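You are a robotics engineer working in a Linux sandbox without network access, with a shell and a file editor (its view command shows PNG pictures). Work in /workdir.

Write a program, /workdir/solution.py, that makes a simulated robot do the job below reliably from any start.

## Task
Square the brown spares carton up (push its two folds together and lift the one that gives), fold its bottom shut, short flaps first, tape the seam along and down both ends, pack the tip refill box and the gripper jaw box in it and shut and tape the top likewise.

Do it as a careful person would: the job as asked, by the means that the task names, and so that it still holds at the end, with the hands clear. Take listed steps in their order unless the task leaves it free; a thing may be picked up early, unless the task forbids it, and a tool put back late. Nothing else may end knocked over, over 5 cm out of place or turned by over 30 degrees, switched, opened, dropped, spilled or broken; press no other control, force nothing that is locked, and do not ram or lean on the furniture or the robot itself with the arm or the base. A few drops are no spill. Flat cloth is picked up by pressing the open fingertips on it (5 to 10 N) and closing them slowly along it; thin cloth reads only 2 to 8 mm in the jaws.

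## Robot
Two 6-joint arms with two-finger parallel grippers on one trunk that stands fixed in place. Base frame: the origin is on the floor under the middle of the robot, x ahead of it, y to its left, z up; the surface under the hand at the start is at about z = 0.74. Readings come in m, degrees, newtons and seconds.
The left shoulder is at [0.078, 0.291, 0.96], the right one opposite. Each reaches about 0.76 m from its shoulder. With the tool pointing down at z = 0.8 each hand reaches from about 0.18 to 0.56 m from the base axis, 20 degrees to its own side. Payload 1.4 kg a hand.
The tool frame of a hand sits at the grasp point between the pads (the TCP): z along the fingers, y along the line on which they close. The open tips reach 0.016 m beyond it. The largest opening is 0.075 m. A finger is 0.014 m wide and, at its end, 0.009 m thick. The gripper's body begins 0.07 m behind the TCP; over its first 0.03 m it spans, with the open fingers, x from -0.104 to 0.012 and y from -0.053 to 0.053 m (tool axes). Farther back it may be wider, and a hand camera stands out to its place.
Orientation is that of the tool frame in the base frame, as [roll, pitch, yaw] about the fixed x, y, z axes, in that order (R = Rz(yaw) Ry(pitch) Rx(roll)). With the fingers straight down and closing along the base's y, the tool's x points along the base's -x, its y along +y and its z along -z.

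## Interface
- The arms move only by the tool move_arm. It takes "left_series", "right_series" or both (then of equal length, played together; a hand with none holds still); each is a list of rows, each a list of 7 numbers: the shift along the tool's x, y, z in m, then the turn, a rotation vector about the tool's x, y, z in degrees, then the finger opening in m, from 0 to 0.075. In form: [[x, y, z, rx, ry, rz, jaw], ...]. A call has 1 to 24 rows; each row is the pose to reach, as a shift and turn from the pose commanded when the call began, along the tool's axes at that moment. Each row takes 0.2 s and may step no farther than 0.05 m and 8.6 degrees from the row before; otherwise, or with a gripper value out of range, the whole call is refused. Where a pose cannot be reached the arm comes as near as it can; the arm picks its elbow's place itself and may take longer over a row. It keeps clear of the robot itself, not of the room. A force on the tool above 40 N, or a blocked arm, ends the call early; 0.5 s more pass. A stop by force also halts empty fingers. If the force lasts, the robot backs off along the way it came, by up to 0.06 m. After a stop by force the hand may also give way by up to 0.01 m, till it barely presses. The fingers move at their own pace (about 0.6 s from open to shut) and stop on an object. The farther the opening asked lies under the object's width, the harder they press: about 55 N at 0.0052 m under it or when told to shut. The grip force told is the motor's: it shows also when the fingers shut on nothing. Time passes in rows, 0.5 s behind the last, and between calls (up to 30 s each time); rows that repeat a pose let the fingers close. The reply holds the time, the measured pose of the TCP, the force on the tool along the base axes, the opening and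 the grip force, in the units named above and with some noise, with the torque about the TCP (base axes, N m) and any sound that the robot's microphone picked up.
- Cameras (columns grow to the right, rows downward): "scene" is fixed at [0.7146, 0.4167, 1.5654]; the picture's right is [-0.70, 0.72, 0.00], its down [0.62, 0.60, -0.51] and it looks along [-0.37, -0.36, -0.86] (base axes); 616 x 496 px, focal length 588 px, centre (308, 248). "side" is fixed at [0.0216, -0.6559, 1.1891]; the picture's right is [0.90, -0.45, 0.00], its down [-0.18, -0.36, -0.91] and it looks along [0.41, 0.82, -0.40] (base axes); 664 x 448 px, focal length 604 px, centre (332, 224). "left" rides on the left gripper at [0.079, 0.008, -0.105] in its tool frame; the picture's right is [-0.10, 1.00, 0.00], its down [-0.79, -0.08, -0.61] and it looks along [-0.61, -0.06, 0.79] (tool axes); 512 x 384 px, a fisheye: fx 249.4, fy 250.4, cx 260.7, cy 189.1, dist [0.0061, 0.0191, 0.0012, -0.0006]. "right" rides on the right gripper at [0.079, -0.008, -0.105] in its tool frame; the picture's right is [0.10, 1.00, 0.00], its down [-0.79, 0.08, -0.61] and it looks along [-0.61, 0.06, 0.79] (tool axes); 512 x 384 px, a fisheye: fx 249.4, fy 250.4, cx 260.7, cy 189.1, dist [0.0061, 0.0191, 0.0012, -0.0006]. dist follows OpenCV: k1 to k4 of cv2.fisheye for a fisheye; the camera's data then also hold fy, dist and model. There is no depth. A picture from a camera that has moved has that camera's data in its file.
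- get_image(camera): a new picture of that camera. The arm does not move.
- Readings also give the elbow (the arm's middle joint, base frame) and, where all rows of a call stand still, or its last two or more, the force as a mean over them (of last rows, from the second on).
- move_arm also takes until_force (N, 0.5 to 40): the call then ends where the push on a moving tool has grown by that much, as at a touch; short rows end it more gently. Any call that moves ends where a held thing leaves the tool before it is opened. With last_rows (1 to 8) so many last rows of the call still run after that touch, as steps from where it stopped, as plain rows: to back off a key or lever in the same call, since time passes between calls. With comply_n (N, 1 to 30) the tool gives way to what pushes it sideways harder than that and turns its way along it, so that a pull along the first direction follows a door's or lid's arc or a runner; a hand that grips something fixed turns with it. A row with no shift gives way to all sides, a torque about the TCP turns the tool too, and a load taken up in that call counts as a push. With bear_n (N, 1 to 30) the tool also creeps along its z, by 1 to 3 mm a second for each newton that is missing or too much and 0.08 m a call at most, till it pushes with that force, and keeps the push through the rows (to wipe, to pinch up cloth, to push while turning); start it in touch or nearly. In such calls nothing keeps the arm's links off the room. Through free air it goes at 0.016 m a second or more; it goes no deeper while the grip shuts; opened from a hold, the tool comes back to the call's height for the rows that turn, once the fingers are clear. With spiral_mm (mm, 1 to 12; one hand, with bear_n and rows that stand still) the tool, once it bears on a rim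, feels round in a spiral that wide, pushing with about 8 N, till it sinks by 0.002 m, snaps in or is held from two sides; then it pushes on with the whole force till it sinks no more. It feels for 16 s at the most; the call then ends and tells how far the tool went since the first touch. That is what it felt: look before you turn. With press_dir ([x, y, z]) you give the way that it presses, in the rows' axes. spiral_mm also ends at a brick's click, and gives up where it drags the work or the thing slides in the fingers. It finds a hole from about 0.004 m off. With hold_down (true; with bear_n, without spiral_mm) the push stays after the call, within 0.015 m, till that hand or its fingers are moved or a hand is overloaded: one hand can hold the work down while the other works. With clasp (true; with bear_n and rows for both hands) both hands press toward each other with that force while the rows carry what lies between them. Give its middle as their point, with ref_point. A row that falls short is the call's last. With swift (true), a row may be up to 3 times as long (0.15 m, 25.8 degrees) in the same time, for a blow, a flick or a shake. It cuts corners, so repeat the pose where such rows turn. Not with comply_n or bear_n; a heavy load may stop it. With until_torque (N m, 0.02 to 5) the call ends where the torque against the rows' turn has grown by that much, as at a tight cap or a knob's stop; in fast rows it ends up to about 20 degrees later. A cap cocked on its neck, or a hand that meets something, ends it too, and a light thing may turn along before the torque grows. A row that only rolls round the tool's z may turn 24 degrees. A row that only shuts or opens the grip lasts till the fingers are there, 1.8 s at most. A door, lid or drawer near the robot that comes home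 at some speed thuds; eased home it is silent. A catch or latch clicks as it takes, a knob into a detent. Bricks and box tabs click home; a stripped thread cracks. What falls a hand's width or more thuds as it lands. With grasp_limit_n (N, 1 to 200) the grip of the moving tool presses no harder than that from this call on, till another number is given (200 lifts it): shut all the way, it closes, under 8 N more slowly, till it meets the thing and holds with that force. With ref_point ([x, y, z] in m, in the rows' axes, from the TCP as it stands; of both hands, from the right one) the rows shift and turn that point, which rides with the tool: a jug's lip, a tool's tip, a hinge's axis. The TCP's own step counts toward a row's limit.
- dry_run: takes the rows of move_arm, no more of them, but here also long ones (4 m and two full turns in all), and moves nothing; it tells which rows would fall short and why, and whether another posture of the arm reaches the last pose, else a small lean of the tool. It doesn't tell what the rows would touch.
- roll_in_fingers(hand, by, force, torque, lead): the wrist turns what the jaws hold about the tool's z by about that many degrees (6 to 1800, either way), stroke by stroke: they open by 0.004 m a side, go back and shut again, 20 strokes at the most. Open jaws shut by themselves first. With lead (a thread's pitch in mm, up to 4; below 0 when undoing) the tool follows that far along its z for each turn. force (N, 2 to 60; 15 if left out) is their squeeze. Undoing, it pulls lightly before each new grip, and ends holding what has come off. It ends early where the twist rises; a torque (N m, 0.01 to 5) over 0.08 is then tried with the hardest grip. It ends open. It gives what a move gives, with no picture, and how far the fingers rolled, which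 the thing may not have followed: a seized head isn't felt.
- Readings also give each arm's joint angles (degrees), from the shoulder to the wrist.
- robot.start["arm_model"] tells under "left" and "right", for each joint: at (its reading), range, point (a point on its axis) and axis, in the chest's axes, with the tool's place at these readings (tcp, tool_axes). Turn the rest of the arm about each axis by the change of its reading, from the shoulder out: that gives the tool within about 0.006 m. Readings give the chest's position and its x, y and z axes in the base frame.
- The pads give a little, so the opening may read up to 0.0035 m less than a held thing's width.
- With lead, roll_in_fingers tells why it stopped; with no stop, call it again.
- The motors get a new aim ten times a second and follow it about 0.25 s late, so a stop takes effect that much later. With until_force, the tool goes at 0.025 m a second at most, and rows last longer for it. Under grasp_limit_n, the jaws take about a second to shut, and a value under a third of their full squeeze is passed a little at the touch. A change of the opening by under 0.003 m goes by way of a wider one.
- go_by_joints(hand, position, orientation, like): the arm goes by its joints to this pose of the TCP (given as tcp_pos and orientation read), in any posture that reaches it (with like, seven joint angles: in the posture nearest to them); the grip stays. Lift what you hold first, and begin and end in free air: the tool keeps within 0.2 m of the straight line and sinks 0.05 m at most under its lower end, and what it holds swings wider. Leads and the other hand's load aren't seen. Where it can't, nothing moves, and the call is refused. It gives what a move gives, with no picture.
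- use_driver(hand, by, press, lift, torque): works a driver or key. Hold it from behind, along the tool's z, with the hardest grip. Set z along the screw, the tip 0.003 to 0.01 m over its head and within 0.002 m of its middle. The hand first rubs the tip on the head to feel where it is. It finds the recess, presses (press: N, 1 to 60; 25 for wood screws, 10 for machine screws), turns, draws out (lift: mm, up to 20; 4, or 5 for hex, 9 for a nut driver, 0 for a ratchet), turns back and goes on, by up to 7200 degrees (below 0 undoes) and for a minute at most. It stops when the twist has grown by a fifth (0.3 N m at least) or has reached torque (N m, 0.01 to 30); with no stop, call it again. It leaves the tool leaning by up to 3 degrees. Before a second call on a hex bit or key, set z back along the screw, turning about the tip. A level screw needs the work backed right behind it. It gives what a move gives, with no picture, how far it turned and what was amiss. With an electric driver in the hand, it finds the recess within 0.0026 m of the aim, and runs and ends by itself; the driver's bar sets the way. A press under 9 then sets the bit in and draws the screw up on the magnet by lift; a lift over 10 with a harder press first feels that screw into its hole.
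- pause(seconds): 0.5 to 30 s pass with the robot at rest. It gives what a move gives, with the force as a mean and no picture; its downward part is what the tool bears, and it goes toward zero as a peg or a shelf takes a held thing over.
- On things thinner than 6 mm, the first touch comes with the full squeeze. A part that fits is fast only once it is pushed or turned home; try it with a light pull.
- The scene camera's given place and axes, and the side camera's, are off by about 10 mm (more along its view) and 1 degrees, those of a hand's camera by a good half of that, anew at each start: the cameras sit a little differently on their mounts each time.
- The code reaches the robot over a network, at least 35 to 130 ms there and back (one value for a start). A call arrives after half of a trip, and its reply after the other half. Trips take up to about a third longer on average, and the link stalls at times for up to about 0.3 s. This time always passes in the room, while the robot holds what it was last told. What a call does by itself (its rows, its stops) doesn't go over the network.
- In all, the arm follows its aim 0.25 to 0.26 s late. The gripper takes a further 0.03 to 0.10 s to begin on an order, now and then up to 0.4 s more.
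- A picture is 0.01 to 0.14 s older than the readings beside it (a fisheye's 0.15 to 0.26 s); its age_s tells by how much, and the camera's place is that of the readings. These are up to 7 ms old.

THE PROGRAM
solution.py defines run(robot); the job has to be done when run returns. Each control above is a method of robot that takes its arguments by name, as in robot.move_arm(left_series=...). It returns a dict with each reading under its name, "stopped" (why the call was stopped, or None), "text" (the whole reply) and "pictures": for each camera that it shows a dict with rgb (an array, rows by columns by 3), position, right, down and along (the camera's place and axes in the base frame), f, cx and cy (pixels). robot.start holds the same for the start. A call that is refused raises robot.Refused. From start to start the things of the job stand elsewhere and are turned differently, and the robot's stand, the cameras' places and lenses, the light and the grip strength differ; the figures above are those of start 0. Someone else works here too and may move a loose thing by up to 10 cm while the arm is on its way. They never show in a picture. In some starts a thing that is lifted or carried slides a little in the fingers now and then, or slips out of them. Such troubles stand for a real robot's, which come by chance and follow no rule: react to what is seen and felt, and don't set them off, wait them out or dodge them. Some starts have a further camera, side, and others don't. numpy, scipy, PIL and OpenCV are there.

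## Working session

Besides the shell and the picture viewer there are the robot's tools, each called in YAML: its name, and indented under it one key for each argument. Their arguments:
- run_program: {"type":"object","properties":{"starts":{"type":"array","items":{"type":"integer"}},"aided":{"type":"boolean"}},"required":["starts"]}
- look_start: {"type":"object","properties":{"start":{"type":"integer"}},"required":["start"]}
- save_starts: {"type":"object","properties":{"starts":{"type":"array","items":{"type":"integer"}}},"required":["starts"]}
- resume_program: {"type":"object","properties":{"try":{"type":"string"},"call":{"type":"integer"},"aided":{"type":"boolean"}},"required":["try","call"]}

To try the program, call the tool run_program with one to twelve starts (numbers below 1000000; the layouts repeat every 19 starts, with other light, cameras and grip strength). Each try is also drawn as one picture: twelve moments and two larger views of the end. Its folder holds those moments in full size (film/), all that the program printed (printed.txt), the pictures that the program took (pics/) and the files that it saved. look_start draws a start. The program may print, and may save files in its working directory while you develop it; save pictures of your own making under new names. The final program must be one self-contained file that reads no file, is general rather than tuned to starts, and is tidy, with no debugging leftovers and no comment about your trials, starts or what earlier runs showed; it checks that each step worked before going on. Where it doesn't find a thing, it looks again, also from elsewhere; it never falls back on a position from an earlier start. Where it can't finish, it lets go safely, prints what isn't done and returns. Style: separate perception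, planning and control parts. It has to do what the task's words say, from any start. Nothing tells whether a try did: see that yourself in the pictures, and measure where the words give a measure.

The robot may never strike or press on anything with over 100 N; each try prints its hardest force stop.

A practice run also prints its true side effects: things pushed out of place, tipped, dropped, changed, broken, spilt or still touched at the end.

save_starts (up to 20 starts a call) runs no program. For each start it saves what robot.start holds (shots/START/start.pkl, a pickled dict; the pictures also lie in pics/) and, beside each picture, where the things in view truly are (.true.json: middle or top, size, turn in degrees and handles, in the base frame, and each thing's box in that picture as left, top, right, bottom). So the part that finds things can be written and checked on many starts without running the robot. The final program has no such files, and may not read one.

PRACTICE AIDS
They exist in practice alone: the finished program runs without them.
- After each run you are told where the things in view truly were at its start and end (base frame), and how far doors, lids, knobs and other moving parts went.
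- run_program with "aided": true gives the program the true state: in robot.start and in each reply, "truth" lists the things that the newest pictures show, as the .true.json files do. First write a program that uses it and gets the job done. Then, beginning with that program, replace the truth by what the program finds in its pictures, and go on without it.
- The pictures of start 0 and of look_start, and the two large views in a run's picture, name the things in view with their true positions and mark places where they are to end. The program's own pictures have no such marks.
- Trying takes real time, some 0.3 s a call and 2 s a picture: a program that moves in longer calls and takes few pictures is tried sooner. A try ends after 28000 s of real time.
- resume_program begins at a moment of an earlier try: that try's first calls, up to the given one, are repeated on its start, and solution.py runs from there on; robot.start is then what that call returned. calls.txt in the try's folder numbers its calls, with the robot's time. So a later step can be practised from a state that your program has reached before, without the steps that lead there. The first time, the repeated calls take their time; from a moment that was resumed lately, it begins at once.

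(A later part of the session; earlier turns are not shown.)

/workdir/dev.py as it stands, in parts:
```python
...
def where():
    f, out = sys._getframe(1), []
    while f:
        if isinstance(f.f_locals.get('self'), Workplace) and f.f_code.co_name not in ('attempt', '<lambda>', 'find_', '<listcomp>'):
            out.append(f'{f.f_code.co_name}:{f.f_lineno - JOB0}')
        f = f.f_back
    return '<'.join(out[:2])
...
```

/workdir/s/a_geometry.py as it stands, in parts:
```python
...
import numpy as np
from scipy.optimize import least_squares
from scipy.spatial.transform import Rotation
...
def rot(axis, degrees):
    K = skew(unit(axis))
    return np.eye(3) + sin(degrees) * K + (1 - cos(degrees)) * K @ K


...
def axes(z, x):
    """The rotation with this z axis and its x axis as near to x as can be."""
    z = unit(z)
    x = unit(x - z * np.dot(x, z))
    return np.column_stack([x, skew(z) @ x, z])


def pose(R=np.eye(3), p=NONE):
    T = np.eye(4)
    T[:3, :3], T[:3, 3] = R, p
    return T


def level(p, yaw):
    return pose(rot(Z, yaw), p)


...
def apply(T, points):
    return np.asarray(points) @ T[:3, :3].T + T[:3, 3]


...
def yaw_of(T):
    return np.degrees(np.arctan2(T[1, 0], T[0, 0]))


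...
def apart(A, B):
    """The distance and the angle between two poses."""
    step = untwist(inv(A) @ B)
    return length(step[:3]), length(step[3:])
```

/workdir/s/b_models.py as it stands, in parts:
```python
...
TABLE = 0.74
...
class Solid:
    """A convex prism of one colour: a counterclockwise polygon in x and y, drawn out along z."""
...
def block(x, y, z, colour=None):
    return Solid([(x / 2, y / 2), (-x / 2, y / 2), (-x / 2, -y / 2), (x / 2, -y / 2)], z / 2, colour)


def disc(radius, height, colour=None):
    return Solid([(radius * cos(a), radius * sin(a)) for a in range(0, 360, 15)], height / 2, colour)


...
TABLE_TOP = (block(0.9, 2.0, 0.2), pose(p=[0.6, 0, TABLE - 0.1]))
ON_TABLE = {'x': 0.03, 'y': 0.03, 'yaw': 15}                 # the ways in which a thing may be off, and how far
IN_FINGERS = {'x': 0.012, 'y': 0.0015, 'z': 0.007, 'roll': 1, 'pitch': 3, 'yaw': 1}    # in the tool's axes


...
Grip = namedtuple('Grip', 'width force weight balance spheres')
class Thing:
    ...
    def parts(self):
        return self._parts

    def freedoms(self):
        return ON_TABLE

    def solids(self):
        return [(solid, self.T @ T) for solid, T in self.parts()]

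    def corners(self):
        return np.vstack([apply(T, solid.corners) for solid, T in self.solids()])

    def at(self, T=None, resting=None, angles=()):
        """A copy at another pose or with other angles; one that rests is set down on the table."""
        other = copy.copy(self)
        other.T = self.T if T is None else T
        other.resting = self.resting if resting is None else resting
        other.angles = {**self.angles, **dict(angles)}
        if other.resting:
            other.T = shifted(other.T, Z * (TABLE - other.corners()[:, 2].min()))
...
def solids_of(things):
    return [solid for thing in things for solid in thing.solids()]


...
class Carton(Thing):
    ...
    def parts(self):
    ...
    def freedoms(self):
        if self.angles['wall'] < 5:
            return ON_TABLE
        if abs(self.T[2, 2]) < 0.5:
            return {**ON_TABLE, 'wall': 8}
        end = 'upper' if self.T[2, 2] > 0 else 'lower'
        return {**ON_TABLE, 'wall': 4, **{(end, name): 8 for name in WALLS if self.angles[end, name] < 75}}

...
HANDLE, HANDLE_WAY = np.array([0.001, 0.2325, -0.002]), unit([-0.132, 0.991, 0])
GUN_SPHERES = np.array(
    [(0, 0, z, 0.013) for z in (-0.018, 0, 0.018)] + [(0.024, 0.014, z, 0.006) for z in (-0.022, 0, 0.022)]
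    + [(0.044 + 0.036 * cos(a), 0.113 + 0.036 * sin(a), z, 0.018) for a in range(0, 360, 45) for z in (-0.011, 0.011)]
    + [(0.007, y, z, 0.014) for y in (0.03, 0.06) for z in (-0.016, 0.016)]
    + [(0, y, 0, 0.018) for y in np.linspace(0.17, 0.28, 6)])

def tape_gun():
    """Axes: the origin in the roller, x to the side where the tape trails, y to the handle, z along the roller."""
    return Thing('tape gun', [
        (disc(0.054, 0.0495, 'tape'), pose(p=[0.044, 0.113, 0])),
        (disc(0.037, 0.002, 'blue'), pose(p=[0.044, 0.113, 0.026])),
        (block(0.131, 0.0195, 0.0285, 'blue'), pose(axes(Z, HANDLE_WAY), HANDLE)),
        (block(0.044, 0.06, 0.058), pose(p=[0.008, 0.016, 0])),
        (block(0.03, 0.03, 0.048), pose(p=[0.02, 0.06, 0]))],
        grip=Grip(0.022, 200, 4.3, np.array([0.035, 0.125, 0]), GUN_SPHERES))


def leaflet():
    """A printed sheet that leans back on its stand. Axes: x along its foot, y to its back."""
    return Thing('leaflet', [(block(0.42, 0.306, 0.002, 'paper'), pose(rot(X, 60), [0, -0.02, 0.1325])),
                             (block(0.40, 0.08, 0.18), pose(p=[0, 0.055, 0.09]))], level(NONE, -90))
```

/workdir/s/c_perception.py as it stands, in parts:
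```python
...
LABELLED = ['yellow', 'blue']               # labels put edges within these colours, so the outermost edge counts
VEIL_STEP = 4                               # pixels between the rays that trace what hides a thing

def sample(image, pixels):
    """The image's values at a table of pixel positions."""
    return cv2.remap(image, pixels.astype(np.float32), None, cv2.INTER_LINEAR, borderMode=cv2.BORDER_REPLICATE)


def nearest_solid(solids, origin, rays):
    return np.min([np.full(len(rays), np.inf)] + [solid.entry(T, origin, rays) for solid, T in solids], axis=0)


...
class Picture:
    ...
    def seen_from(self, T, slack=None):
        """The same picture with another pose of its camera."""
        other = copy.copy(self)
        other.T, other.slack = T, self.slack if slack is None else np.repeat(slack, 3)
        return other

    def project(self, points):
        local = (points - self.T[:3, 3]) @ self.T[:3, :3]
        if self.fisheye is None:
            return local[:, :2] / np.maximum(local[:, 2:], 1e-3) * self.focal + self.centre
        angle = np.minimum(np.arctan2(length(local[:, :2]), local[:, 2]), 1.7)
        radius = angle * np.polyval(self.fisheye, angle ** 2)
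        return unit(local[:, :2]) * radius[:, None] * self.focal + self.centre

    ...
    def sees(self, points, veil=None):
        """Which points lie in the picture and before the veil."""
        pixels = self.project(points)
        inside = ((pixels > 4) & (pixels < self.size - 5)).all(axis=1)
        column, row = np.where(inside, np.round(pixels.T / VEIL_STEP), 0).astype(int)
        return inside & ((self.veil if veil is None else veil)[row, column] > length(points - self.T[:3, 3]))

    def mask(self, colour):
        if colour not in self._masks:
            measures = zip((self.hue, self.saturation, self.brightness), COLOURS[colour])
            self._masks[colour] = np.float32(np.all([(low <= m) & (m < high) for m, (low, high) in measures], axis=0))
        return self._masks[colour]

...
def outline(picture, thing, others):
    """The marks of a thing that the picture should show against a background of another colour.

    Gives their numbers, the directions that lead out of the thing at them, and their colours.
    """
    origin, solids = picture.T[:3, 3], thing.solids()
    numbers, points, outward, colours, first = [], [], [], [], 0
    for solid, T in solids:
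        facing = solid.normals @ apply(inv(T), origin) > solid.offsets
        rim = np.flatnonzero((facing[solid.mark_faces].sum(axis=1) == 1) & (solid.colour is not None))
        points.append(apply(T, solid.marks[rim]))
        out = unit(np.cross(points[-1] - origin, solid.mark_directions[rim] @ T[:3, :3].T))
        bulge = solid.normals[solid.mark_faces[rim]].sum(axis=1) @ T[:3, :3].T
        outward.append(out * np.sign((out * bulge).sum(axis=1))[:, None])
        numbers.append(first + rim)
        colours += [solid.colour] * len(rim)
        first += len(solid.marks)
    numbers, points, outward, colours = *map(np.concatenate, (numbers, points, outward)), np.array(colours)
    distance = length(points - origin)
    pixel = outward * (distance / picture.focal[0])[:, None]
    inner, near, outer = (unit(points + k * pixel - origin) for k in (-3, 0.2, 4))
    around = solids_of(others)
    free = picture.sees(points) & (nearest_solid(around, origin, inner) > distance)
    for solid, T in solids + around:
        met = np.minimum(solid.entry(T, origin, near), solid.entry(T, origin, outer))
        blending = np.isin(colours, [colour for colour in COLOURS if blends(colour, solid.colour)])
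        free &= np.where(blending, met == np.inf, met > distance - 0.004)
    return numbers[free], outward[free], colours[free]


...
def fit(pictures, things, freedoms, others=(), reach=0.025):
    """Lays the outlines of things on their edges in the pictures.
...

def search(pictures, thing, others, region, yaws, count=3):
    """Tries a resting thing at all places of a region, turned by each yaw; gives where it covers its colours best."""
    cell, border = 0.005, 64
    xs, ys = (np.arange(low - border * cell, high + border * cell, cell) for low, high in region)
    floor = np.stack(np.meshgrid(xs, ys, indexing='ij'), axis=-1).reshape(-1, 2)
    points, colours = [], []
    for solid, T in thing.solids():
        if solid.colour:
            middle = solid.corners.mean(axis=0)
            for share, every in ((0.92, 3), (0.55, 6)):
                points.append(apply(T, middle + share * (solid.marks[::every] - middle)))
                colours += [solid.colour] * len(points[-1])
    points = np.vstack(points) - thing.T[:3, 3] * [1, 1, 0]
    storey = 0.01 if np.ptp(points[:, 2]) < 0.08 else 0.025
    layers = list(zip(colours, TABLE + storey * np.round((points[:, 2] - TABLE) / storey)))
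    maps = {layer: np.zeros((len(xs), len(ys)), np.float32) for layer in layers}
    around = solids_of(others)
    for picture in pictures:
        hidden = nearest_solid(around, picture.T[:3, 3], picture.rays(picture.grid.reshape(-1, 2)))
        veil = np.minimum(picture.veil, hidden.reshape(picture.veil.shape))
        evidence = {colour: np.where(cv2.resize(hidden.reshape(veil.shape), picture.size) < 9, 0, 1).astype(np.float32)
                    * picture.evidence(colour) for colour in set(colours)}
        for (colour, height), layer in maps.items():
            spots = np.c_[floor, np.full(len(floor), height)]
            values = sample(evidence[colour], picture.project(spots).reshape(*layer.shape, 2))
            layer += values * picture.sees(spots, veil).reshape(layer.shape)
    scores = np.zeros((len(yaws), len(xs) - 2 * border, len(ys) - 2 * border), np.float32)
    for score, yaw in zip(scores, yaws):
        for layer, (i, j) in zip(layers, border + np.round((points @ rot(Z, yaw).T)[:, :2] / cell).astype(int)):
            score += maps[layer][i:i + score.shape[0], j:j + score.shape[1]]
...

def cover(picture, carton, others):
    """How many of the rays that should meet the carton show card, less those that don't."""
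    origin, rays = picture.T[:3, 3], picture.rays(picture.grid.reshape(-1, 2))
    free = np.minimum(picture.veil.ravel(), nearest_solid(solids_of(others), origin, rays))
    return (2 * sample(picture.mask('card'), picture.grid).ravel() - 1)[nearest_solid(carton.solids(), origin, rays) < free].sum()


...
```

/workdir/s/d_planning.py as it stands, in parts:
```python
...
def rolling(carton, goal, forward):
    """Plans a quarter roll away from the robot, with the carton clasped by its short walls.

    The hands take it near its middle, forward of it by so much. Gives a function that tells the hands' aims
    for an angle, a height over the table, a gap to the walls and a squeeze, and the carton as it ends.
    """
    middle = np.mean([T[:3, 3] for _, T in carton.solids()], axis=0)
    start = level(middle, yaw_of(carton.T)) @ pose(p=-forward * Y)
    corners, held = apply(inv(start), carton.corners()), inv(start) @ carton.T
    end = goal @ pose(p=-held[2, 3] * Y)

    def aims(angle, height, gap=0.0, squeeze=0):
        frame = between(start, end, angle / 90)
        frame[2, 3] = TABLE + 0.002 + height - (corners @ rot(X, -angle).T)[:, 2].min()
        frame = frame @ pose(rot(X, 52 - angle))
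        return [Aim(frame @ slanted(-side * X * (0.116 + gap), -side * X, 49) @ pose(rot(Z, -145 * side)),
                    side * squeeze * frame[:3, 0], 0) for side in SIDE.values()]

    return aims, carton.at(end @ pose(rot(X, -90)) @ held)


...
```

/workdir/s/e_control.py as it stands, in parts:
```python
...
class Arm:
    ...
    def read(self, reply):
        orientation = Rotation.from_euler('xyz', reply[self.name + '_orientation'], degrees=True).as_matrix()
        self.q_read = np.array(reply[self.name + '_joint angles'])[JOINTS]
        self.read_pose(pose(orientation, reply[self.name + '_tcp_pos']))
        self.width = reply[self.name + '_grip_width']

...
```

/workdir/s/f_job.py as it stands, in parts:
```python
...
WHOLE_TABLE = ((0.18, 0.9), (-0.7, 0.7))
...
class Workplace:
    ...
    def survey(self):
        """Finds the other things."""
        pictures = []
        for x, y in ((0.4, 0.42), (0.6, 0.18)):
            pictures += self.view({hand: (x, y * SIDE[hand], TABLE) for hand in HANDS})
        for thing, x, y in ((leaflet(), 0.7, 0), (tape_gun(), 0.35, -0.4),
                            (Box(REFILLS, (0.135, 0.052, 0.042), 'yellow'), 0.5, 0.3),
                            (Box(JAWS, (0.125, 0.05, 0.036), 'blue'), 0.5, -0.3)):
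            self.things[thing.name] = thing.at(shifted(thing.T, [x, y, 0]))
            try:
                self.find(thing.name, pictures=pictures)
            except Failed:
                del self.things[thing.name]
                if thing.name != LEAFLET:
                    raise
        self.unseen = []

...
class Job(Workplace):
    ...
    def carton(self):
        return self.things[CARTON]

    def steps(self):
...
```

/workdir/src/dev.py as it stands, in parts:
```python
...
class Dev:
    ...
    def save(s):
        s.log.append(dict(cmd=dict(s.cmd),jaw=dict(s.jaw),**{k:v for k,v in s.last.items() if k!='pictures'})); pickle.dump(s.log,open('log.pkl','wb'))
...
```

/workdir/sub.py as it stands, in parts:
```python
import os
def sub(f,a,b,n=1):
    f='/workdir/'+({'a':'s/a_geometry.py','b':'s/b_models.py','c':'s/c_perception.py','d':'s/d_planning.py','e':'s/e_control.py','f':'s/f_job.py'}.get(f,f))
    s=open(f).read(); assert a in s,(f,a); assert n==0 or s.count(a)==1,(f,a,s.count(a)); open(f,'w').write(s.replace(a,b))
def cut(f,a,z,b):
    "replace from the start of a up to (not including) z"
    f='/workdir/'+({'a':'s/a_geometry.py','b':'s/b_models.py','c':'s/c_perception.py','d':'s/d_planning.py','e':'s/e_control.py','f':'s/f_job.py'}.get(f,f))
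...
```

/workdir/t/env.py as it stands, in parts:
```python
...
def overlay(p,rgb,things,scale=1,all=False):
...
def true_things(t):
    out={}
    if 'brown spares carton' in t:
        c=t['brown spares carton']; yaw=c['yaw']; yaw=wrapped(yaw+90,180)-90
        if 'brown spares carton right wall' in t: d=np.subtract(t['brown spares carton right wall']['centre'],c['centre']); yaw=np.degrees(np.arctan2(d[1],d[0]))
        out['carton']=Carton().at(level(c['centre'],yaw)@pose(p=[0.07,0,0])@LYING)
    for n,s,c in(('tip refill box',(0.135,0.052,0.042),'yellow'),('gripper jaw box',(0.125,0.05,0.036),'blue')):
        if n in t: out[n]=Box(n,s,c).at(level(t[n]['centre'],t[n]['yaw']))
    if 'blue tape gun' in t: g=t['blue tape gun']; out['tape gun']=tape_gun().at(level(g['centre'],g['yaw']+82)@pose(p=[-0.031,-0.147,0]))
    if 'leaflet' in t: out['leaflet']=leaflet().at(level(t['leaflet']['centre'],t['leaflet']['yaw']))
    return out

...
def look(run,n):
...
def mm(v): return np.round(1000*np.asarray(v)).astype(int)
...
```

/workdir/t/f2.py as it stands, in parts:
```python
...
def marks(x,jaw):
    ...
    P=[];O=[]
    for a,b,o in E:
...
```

View /workdir/tmp/a.png

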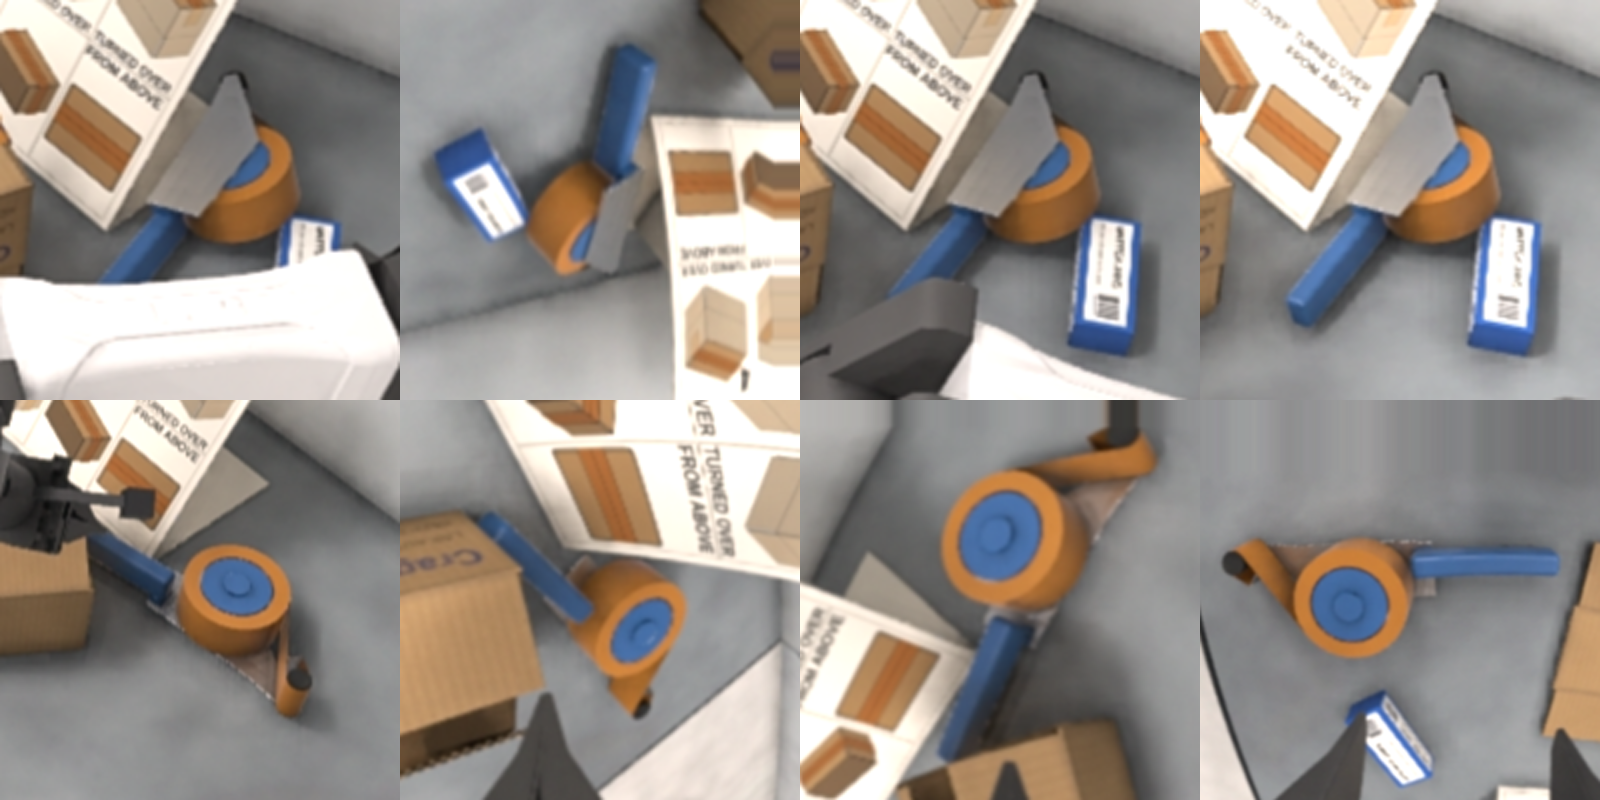

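```bash
cd /workdir; export OMP_NUM_THREADS=1; cat s/a_geometry.py | sed -n 18,108p | grep -E "^def |\"\"\"" ; python3 - <<'E'
from sub import *
sub('b',"""ON_TABLE = {'x': 0.03, 'y': 0.03, 'yaw': 15}                 # the ways in which a thing may be off, and how far
IN_FINGERS = {'x': 0.012, 'y': 0.0015, 'z': 0.007, 'roll': 1, 'pitch': 3, 'yaw': 1}    # in the tool's axes
""","""# The ways in which a thing may be off, and how far; in the fingers they count along the tool's axes.
ON_TABLE = {'x': 0.03, 'y': 0.03, 'yaw': 15}
PROPPED = {'x': 0.02, 'y': 0.02, 'z': 0.02, 'roll': 12, 'pitch': 12, 'yaw': 12}
IN_FINGERS = {'x': 0.012, 'y': 0.0015, 'z': 0.007, 'roll': 1, 'pitch': 3, 'yaw': 1}
""")
sub('b',"""    def freedoms(self):
        return ON_TABLE

    def solids(self):
        return [(solid, self.T @ T) for solid, T in self.parts()]

    def corners(self):
        return np.vstack([apply(T, solid.corners) for solid, T in self.solids()])
""","""    def freedoms(self):
        return ON_TABLE if self.resting else PROPPED

    def solids(self):
        return [(solid, self.T @ T) for solid, T in self.parts()]

    def bulk(self):
        \"\"\"The solids that a hand has to keep off as it grasps the thing.\"\"\"
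        return []

    def corners(self):
        return np.vstack([apply(T, solid.corners) for solid, T in self.solids()])

    def middle(self):
        return np.mean([T[:3, 3] for _, T in self.solids()], axis=0)
""")
cut('b','def tape_gun():','def leaflet():','''class Gun(Thing):
    """Axes: the origin in the roller, x to the side where the tape trails, y to the handle, z along the roller."""

    def __init__(self):
        frame = Solid([(-0.02, -0.095), (-0.005, -0.095), (0.03, 0), (0.025, 0.095), (-0.03, 0.095)], 0.001, None)
        super().__init__('tape gun', [
            (disc(0.054, 0.0495, 'tape'), pose(p=[0.044, 0.113, 0])),
            (disc(0.037, 0.054, 'blue'), pose(p=[0.044, 0.113, 0])),
            (block(0.131, 0.0195, 0.0285, 'blue'), pose(axes(Z, HANDLE_WAY), HANDLE)),
            (block(0.044, 0.06, 0.058), pose(p=[0.008, 0.016, 0])),
            (block(0.03, 0.03, 0.048), pose(p=[0.02, 0.06, 0])),
            (frame, pose(p=[0.02, 0.09, -0.028]))],
            grip=Grip(0.022, 200, 4.3, np.array([0.035, 0.125, 0]), GUN_SPHERES))

    def bulk(self):
        return self.solids()[:1]

    def turned_over(self):
        """A copy that lies on its other face, with the handle where it was."""
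        return self.at(self.T @ pose(rot(HANDLE_WAY, 180), HANDLE) @ pose(p=-HANDLE), resting=True)

    def fallen(self):
        flat, = super().fallen()
        return [flat, flat.turned_over()]


''')
sub('f',"(tape_gun(), 0.35, -0.4)","(Gun(), 0.35, -0.4)")
sub('d',"""    middle = np.mean([T[:3, 3] for _, T in carton.solids()], axis=0)
    start = level(middle, yaw_of(carton.T))""","""    start = level(carton.middle(), yaw_of(carton.T))""")
cut('c','def search(pictures','    storey = 0.01 if','''def filling(thing):
    """Points within the coloured solids of a thing, and their colours."""
    points, colours = [], []
    for solid, T in thing.solids():
        if solid.colour:
            middle = solid.corners.mean(axis=0)
            for share, every in ((0.92, 3), (0.55, 6)):
                points.append(apply(T, middle + share * (solid.marks[::every] - middle)))
                colours += [solid.colour] * len(points[-1])
    return np.vstack(points), colours


def depth_of(picture, things):
    """How far the rays of a picture's grid go before they meet one of some things."""
    return nearest_solid(solids_of(things), picture.T[:3, 3], picture.rays(picture.grid.reshape(-1, 2))).reshape(picture.veil.shape)


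def search(pictures, thing, others, region, yaws, count=3):
    """Tries a resting thing at all places of a region, turned by each yaw; gives where it covers its colours best."""
    cell, border = 0.005, 64
    xs, ys = (np.arange(low - border * cell, high + border * cell, cell) for low, high in region)
    floor = np.stack(np.meshgrid(xs, ys, indexing='ij'), axis=-1).reshape(-1, 2)
    points, colours = filling(thing)
    points = points - thing.T[:3, 3] * [1, 1, 0]
''')
sub('c',"""    around = solids_of(others)
    for picture in pictures:
        hidden = nearest_solid(around, picture.T[:3, 3], picture.rays(picture.grid.reshape(-1, 2)))
        veil = np.minimum(picture.veil, hidden.reshape(picture.veil.shape))
        evidence = {colour: np.where(cv2.resize(hidden.reshape(veil.shape), picture.size) < 9, 0, 1).astype(np.float32)
""","""    for picture in pictures:
        hidden = depth_of(picture, others)
        veil = np.minimum(picture.veil, hidden)
        evidence = {colour: np.where(cv2.resize(hidden, picture.size) < 9, 0, 1).astype(np.float32)
""")
sub('c','''def cover(picture, carton, others):
    """How many of the rays that should meet the carton show card, less those that don't."""
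    origin, rays = picture.T[:3, 3], picture.rays(picture.grid.reshape(-1, 2))
    free = np.minimum(picture.veil.ravel(), nearest_solid(solids_of(others), origin, rays))
    return (2 * sample(picture.mask('card'), picture.grid).ravel() - 1)[nearest_solid(carton.solids(), origin, rays) < free].sum()
''','''def search_postures(pictures, thing, others, region, count=5):
    """Tries a thing at random in any posture and at any height; gives the poses in which it covers its colours best.

    Each cell of the room gets a vote from each picture on whether it has a colour. The best tries are varied and tried again.
    """
    cell, chance = 0.007, np.random.default_rng(0)
    low, high = np.array([*region, (TABLE, TABLE + 0.35)]).T
    shape = ((high - low) / cell).astype(int)
    spots = low + cell * (np.indices(shape).reshape(3, -1).T + 0.5)
    points, colours = filling(thing.at(np.eye(4), resting=False))
    names, kinds = np.unique(colours, return_inverse=True)
    votes = np.zeros((len(names), len(spots)), np.float32)
    for picture in pictures:
        pixels = picture.project(spots).reshape(shape[0], -1, 2)
        seen = picture.sees(spots, np.minimum(picture.veil, depth_of(picture, others)))
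        for vote, colour in zip(votes, names):
            evidence = picture.evidence(colour)
            vote += sample(np.where(evidence > 0, evidence, np.minimum(evidence, -0.5)), pixels).ravel() * seen
    weights = 1 / np.bincount(kinds)[kinds]
    hub = points[kinds == 0].mean(axis=0)

    def scores(turns, places):
        cells = (((points - hub) @ turns.as_matrix().transpose(0, 2, 1) + places[:, None] - low) / cell // 1).astype(int)
        inside = ((cells >= 0) & (cells < shape)).all(axis=2)
        return np.where(inside, votes[kinds, np.ravel_multi_index(cells.T, shape, 'clip').T], -len(pictures) / 2) @ weights

    places = spots[chance.choice(np.argsort(votes[0])[-300:], 20000)] + 0.025 * chance.normal(size=(20000, 3))
    turns = Rotation.from_quat(chance.normal(size=(len(places), 4)))
    merits = np.concatenate([scores(turns[k:k + 2000], places[k:k + 2000]) for k in range(0, len(places), 2000)])
    best = np.argsort(merits)[-100:]
    turns, places, merits = turns[best].as_quat(), places[best], merits[best]
    for spread in np.geomspace(1, 0.1, 200):
        new_turns = Rotation.from_rotvec(0.3 * spread * chance.normal(size=places.shape)) * Rotation.from_quat(turns)
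        new_places = places + 0.015 * spread * chance.normal(size=places.shape)
        new_merits = scores(new_turns, new_places)
        better = new_merits > merits
        turns[better], places[better], merits[better] = new_turns.as_quat()[better], new_places[better], new_merits[better]
    found = []
    for k in np.argsort(-merits):
        T = pose(Rotation.from_quat(turns[k]).as_matrix(), places[k]) @ pose(p=-hub)
        if len(found) < count and all(np.greater(apart(T, other.T), (0.05, 25)).any() for other in found):
            found.append(thing.at(T, resting=False))
    return found


def cover(picture, carton, others):
    """How many of the rays that should meet the carton show card, less those that don't."""
    shown = depth_of(picture, [carton]) < np.minimum(picture.veil, depth_of(picture, others))
    return (2 * sample(picture.mask('card'), picture.grid) - 1)[shown].sum()
''')
E
sed -i 's/tape_gun()/Gun()/g' t/env.py t/mock.py
cat > tmp/q.py <<'E'
exec(open('t/env.py').read())
for run,n in (('067_start33',69),('067_start35',37),('067_start35',38),('067_start35',40)):
    D=look(run,n); g=D['truth']['blue tape gun']; print(run,n,g['centre'],g['tilt'],g['handles'],len(D['P']))
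    t0=time.time(); C=search_postures(D['P'],Gun(),D['others'],WHOLE_TABLE); print(' time',round(time.time()-t0,1))
    best=None
    for c in C:
        r=fit(D['P'],[c],[c.freedoms()],D['others']); f=lambda t: f"{mm(apply(t.T,np.array([.031,.147,0])))} h{mm(apply(t.T,HANDLE))} tilt{np.degrees(np.arccos(t.T[2,2])):.0f}"
        print('  ',f(c),'->',f(r.things[0]),r.found,r.expected,round(1000*r.scatter,1))
        if best is None or 2*r.found[0]-r.expected[0]>best[0]: best=2*r.found[0]-r.expected[0],r
r=best[1]; ims=[]
for p,T in zip(D['P'],r.cameras):
    if p.sees(r.things[0].middle()[None])[0]:
        q=p.seen_from(T); im=overlay(q,np.clip(p.rgb*1.3,0,255).astype(np.uint8),r.things,3,all=True); c=q.project(r.things[0].middle()[None])[0]*3
        ims.append(cv2.getRectSubPix(im,(500,500),(float(c[0]),float(c[1]))))
Image.fromarray(np.hstack([ims[1],ims[-1],ims[-2]])).save('tmp/a.png')
E
python3 tmp/q.py
```

```text
def sin(degrees):
def cos(degrees):
def length(vectors):
def unit(vectors):
def wrapped(degrees, period=360):
def skew(v):
def rot(axis, degrees):
def rotvec(R):
def axes(z, x):
    """The rotation with this z axis and its x axis as near to x as can be."""
def pose(R=np.eye(3), p=NONE):
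def level(p, yaw):
def inv(T):
def apply(T, points):
def shifted(T, by):
def yaw_of(T):
def twist(step):
    """The pose that a shift and a rotation vector in degrees stand for."""
def untwist(T):
def between(A, B, share):
def apart(A, B):
    """The distance and the angle between two poses."""
067_start33 69 [0.616, -0.171, 0.769] 0 [[0.58, -0.083, 0.769]] 3
 time 5.8
   [ 602 -216  825] h[ 552 -226  900] tilt121 -> [ 602 -215  837] h[ 549 -219  911] tilt123 [28] [150.] 6.0
   [ 601 -211  827] h[ 553 -224  903] tilt108 -> [ 608 -202  823] h[ 563 -217  900] tilt104 [41] [165.] 5.3
   [ 602 -198  811] h[ 541 -157  865] tilt144 -> [ 601 -180  795] h[ 549 -111  822] tilt156 [53] [136.] 5.3
   [ 608 -222  827] h[ 553 -228  900] tilt58 -> [ 607 -224  826] h[ 553 -231  899] tilt58 [30] [156.] 5.8
   [ 618 -176  817] h[ 608 -104  872] tilt132 -> [ 625 -195  809] h[ 611 -121  861] tilt144 [44] [131.] 11.5
067_start35 37 [0.638, -0.245, 0.777] 159 [[0.548, -0.219, 0.764]] 3
 time 5.5
   [ 809 -564 1057] h[ 848 -646 1061] tilt178 -> [ 809 -563 1077] h[ 848 -645 1078] tilt172 [21] [105.] 26.7
   [ 848 -549 1058] h[ 862 -639 1059] tilt179 -> [ 865 -537 1074] h[ 887 -625 1077] tilt174 [17] [75.] 26.1
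   [ 842 -549 1064] h[ 868 -636 1066] tilt4 -> [ 861 -547 1077] h[ 894 -631 1075] tilt0 [27] [93.] 21.2
   [ 653 -574 1042] h[ 735 -604 1067] tilt105 -> [ 639 -565 1074] h[ 726 -588 1090] tilt99 [33] [68.] 22.8
   [ 832 -547 1059] h[ 808 -635 1062] tilt7 -> [ 866 -548 1056] h[ 854 -638 1053] tilt1 [12] [107.] 24.2
067_start35 38 [0.638, -0.245, 0.777] 159 [[0.548, -0.219, 0.764]] 6
 time 7.4
   [ 854 -493 1058] h[ 880 -406 1065] tilt177 -> [ 812 -522 1095] h[ 829 -433 1090] tilt155 [87] [212.] 17.2
   [ 847 -543 1058] h[ 863 -632 1060] tilt180 -> [ 863 -532 1072] h[ 887 -619 1075] tilt174 [23] [118.] 26.7
   [ 848 -485 1062] h[ 863 -396 1064] tilt7 -> [ 854 -511 1085] h[ 876 -425 1067] tilt34 [54] [195.] 18.3
   [ 808 -507 1055] h[ 861 -433 1061] tilt172 -> [ 741 -531 1100] h[ 768 -444 1099] tilt160 [50] [214.] 17.5
   [ 868 -469 1055] h[ 866 -380 1071] tilt92 -> [ 894 -513 1058] h[ 890 -424 1077] tilt87 [122] [226.] 15.5
067_start35 40 [0.638, -0.245, 0.777] 159 [[0.548, -0.219, 0.764]] 12
 time 12.4
   [ 851 -484 1057] h[ 878 -398 1065] tilt176 -> [ 936 -526 1070] h[ 956 -438 1073] tilt179 [162] [379.] 13.0
   [ 849 -501 1060] h[ 864 -411 1063] tilt3 -> [ 841 -529 1081] h[ 851 -440 1068] tilt38 [110] [377.] 18.7
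   [ 857 -489 1050] h[ 874 -402 1065] tilt149 -> [ 858 -509 1061] h[ 873 -420 1070] tilt158 [151] [337.] 14.4
   [ 827 -504 1066] h[ 864 -421 1067] tilt12 -> [ 827 -503 1062] h[ 869 -423 1060] tilt2 [85] [356.] 19.6
   [ 868 -461 1055] h[ 871 -372 1072] tilt92 -> [ 893 -519 1058] h[ 889 -430 1077] tilt88 [208] [361.] 12.7
```

View /workdir/tmp/a.png

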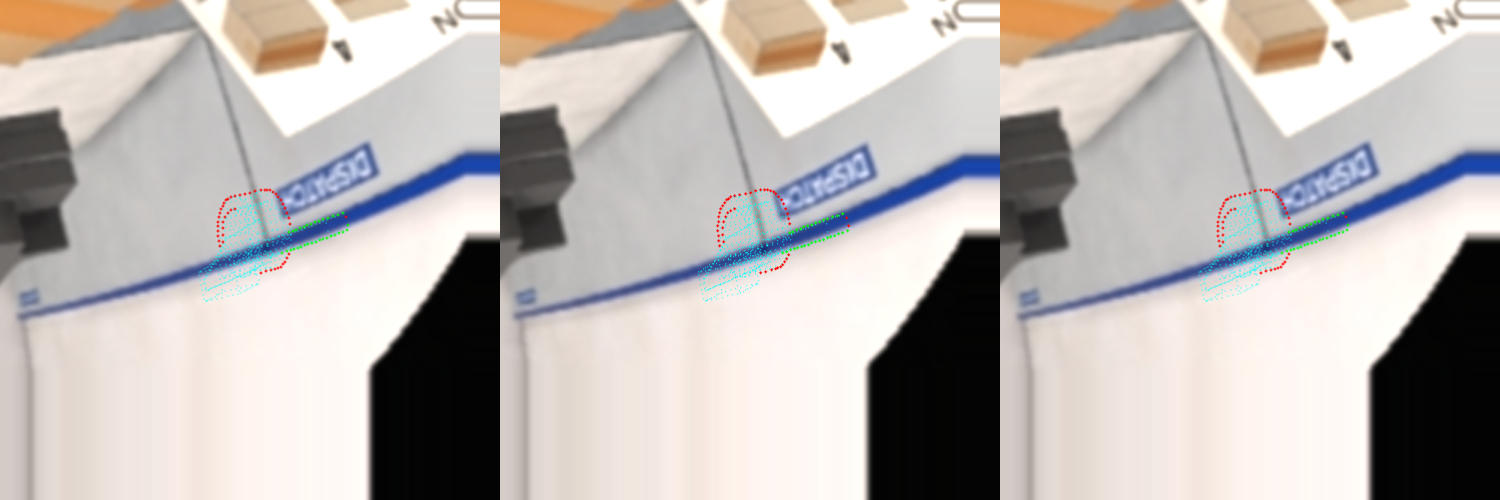

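```bash
cd /workdir; export OMP_NUM_THREADS=1; python3 - <<'E'
from sub import *
sub('b',"(disc(0.037, 0.054, 'blue'), pose(p=[0.044, 0.113, 0])),","(disc(0.037, 0.002, 'blue'), pose(p=[0.044, 0.113, 0.026])),")
sub('c','''def filling(thing):
    """Points within the coloured solids of a thing, and their colours."""
    points, colours = [], []
    for solid, T in thing.solids():
        if solid.colour:''','''def filling(solids):
    """Points within those of some solids that have a colour, and their colours."""
    points, colours = [], []
    for solid, T in solids:
        if solid.colour:''')
sub('c',"points, colours = filling(thing)\n","points, colours = filling(thing.solids())\n")
cut('c','def search_postures','def cover(','''def search_postures(pictures, thing, others, count=5):
    """Tries a thing at random in any posture and at any height; gives the poses in which it covers its colours best.

    Each cell of the room gets a vote from each picture on whether it has a colour. The tries begin with the thing's
    first solid where its colour has the most votes, and the best of them are bettered in small steps.
    """
    cell, chance = 0.007, np.random.default_rng(0)
    low, high = np.array(FALLING_ROOM).T
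    shape = ((high - low) / cell).astype(int)
    spots = low + cell * (np.indices(shape).reshape(3, -1).T + 0.5)
    points, colours = filling([(solid, T) for solid, T in thing.parts() if solid.half.min() > 0.004])
    names, kinds = np.unique(colours, return_inverse=True)
    votes = np.zeros((len(names), len(spots)), np.float32)
    for picture in pictures:
        pixels = picture.project(spots).reshape(shape[0], -1, 2)
        seen = picture.sees(spots, np.minimum(picture.veil, depth_of(picture, others)))
        for vote, colour in zip(votes, names):
            vote += sample(np.where(picture.evidence(colour) > 0, 1, -1).astype(np.float32), pixels).ravel() * seen
    pivot, weights = thing.parts()[0][1][:3, 3], 1 / np.bincount(kinds)[kinds]

    def scores(turns, places):
        cells = (((points - pivot) @ turns.transpose(0, 2, 1) + places[:, None] - low) / cell // 1).astype(int)
        inside = ((cells >= 0) & (cells < shape)).all(axis=2)
        return np.where(inside, votes[kinds, np.ravel_multi_index(cells.T, shape, 'clip').T], -len(pictures)) @ weights

    seeds = np.argsort(uniform_filter(votes[kinds[0]].reshape(shape), 7).ravel())[-1500:]
    places = spots[chance.choice(seeds, 20000)]
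    turns = Rotation.from_quat(chance.normal(size=(len(places), 4))).as_matrix()
    merits = np.concatenate(list(map(scores, np.split(turns, 10), np.split(places, 10))))
    turns, places, merits = (each[np.argsort(merits)[-100:]] for each in (turns, places, merits))
    for spread in np.geomspace(1, 0.1, 200):
        new_turns = Rotation.from_rotvec(0.3 * spread * chance.normal(size=places.shape)).as_matrix() @ turns
        new_places = places + 0.015 * spread * chance.normal(size=places.shape)
        new_merits = scores(new_turns, new_places)
        better = new_merits > merits
        turns[better], places[better], merits[better] = new_turns[better], new_places[better], new_merits[better]
    found = []
    for k in np.argsort(-merits):
        T = pose(turns[k], places[k]) @ pose(p=-pivot)
        if len(found) < count and all(np.greater(apart(T, other.T), (0.05, 25)).any() for other in found):
            found.append(thing.at(T, resting=False))
    return found


''')
sub('c',"VEIL_STEP = 4 ","FALLING_ROOM = ((0.17, 0.8), (-0.75, 0.5), (TABLE - 0.01, TABLE + 0.28))    # where a dropped thing may have come to rest\nVEIL_STEP = 4 ")
sub('a',"from scipy.optimize","from scipy.ndimage import uniform_filter\nfrom scipy.optimize")
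E
sed -i 's/,D\[.others.\],WHOLE_TABLE)/,D["others"])/' tmp/q.py; python3 tmp/q.py
```

```text
067_start33 69 [0.616, -0.171, 0.769] 0 [[0.58, -0.083, 0.769]] 3
 time 3.5
   [ 617 -184  773] h[586 -99 766] tilt25 -> [ 618 -184  767] h[ 584 -100  766] tilt2 [166] [181.] 4.1
   [ 614 -182  782] h[581 -99 769] tilt26 -> [ 618 -185  769] h[ 584 -101  767] tilt1 [165] [181.] 4.1
   [ 622 -182  773] h[ 582 -101  771] tilt8 -> [ 618 -184  768] h[ 584 -100  766] tilt1 [164] [181.] 4.1
   [ 607 -214  815] h[ 562 -223  893] tilt99 -> [ 598 -201  827] h[ 555 -217  905] tilt100 [56] [205.] 4.9
   [ 600 -223  822] h[ 554 -224  900] tilt114 -> [ 616 -217  821] h[ 559 -218  892] tilt115 [38] [187.] 5.7
067_start35 37 [0.638, -0.245, 0.777] 159 [[0.548, -0.219, 0.764]] 3
 time 3.6
   [409 -47 923] h[417  10 854] tilt52 -> [421 -57 931] h[436   0 862] tilt50 [17] [42.] 23.7
   [437 -63 921] h[478 -25 850] tilt127 -> [439 -60 924] h[482 -21 854] tilt128 [20] [51.] 25.9
   [444 -70 926] h[511 -68 864] tilt58 -> [456 -59 929] h[526 -44 874] tilt51 [14] [48.] 24.1
   [408 -47 925] h[411  20 864] tilt131 -> [406 -49 923] h[409  16 860] tilt130 [24] [71.] 26.6
   [442 -73 928] h[478 -43 850] tilt60 -> [447 -61 935] h[487 -21 864] tilt52 [13] [36.] 24.4
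067_start35 38 [0.638, -0.245, 0.777] 159 [[0.548, -0.219, 0.764]] 6
 time 5.2
   [ 628 -266  780] h[ 544 -236  766] tilt112 -> [ 614 -258  790] h[ 524 -246  782] tilt119 [56] [89.] 9.2
   [ 636 -324  789] h[ 558 -363  811] tilt35 -> [ 616 -323  776] h[ 540 -368  796] tilt45 [20] [69.] 19.1
   [ 626 -265  782] h[ 540 -238  771] tilt63 -> [ 635 -264  783] h[ 552 -233  764] tilt81 [47] [75.] 9.5
   [ 639 -310  791] h[ 564 -359  809] tilt76 -> [ 648 -293  793] h[ 580 -348  816] tilt80 [32] [64.] 17.3
   [ 631 -304  781] h[ 564 -363  797] tilt27 -> [ 623 -310  798] h[ 554 -368  804] tilt15 [25] [63.] 17.5
067_start35 40 [0.638, -0.245, 0.777] 159 [[0.548, -0.219, 0.764]] 12
 time 7.9
   [ 625 -330  789] h[ 548 -368  816] tilt35 -> [ 599 -326  777] h[ 524 -372  798] tilt50 [62] [156.] 10.6
   [ 630 -265  780] h[ 552 -224  757] tilt120 -> [ 655 -253  764] h[ 569 -226  752] tilt158 [230] [276.] 5.2
   [ 633 -321  797] h[ 557 -362  824] tilt58 -> [ 609 -333  794] h[ 531 -376  807] tilt44 [57] [203.] 11.2
   [ 642 -257  760] h[ 557 -225  754] tilt167 -> [ 655 -251  764] h[ 569 -223  753] tilt158 [233] [279.] 5.2
   [ 644 -312  781] h[ 574 -362  808] tilt19 -> [ 621 -324  791] h[ 548 -376  807] tilt13 [55] [234.] 9.5
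```

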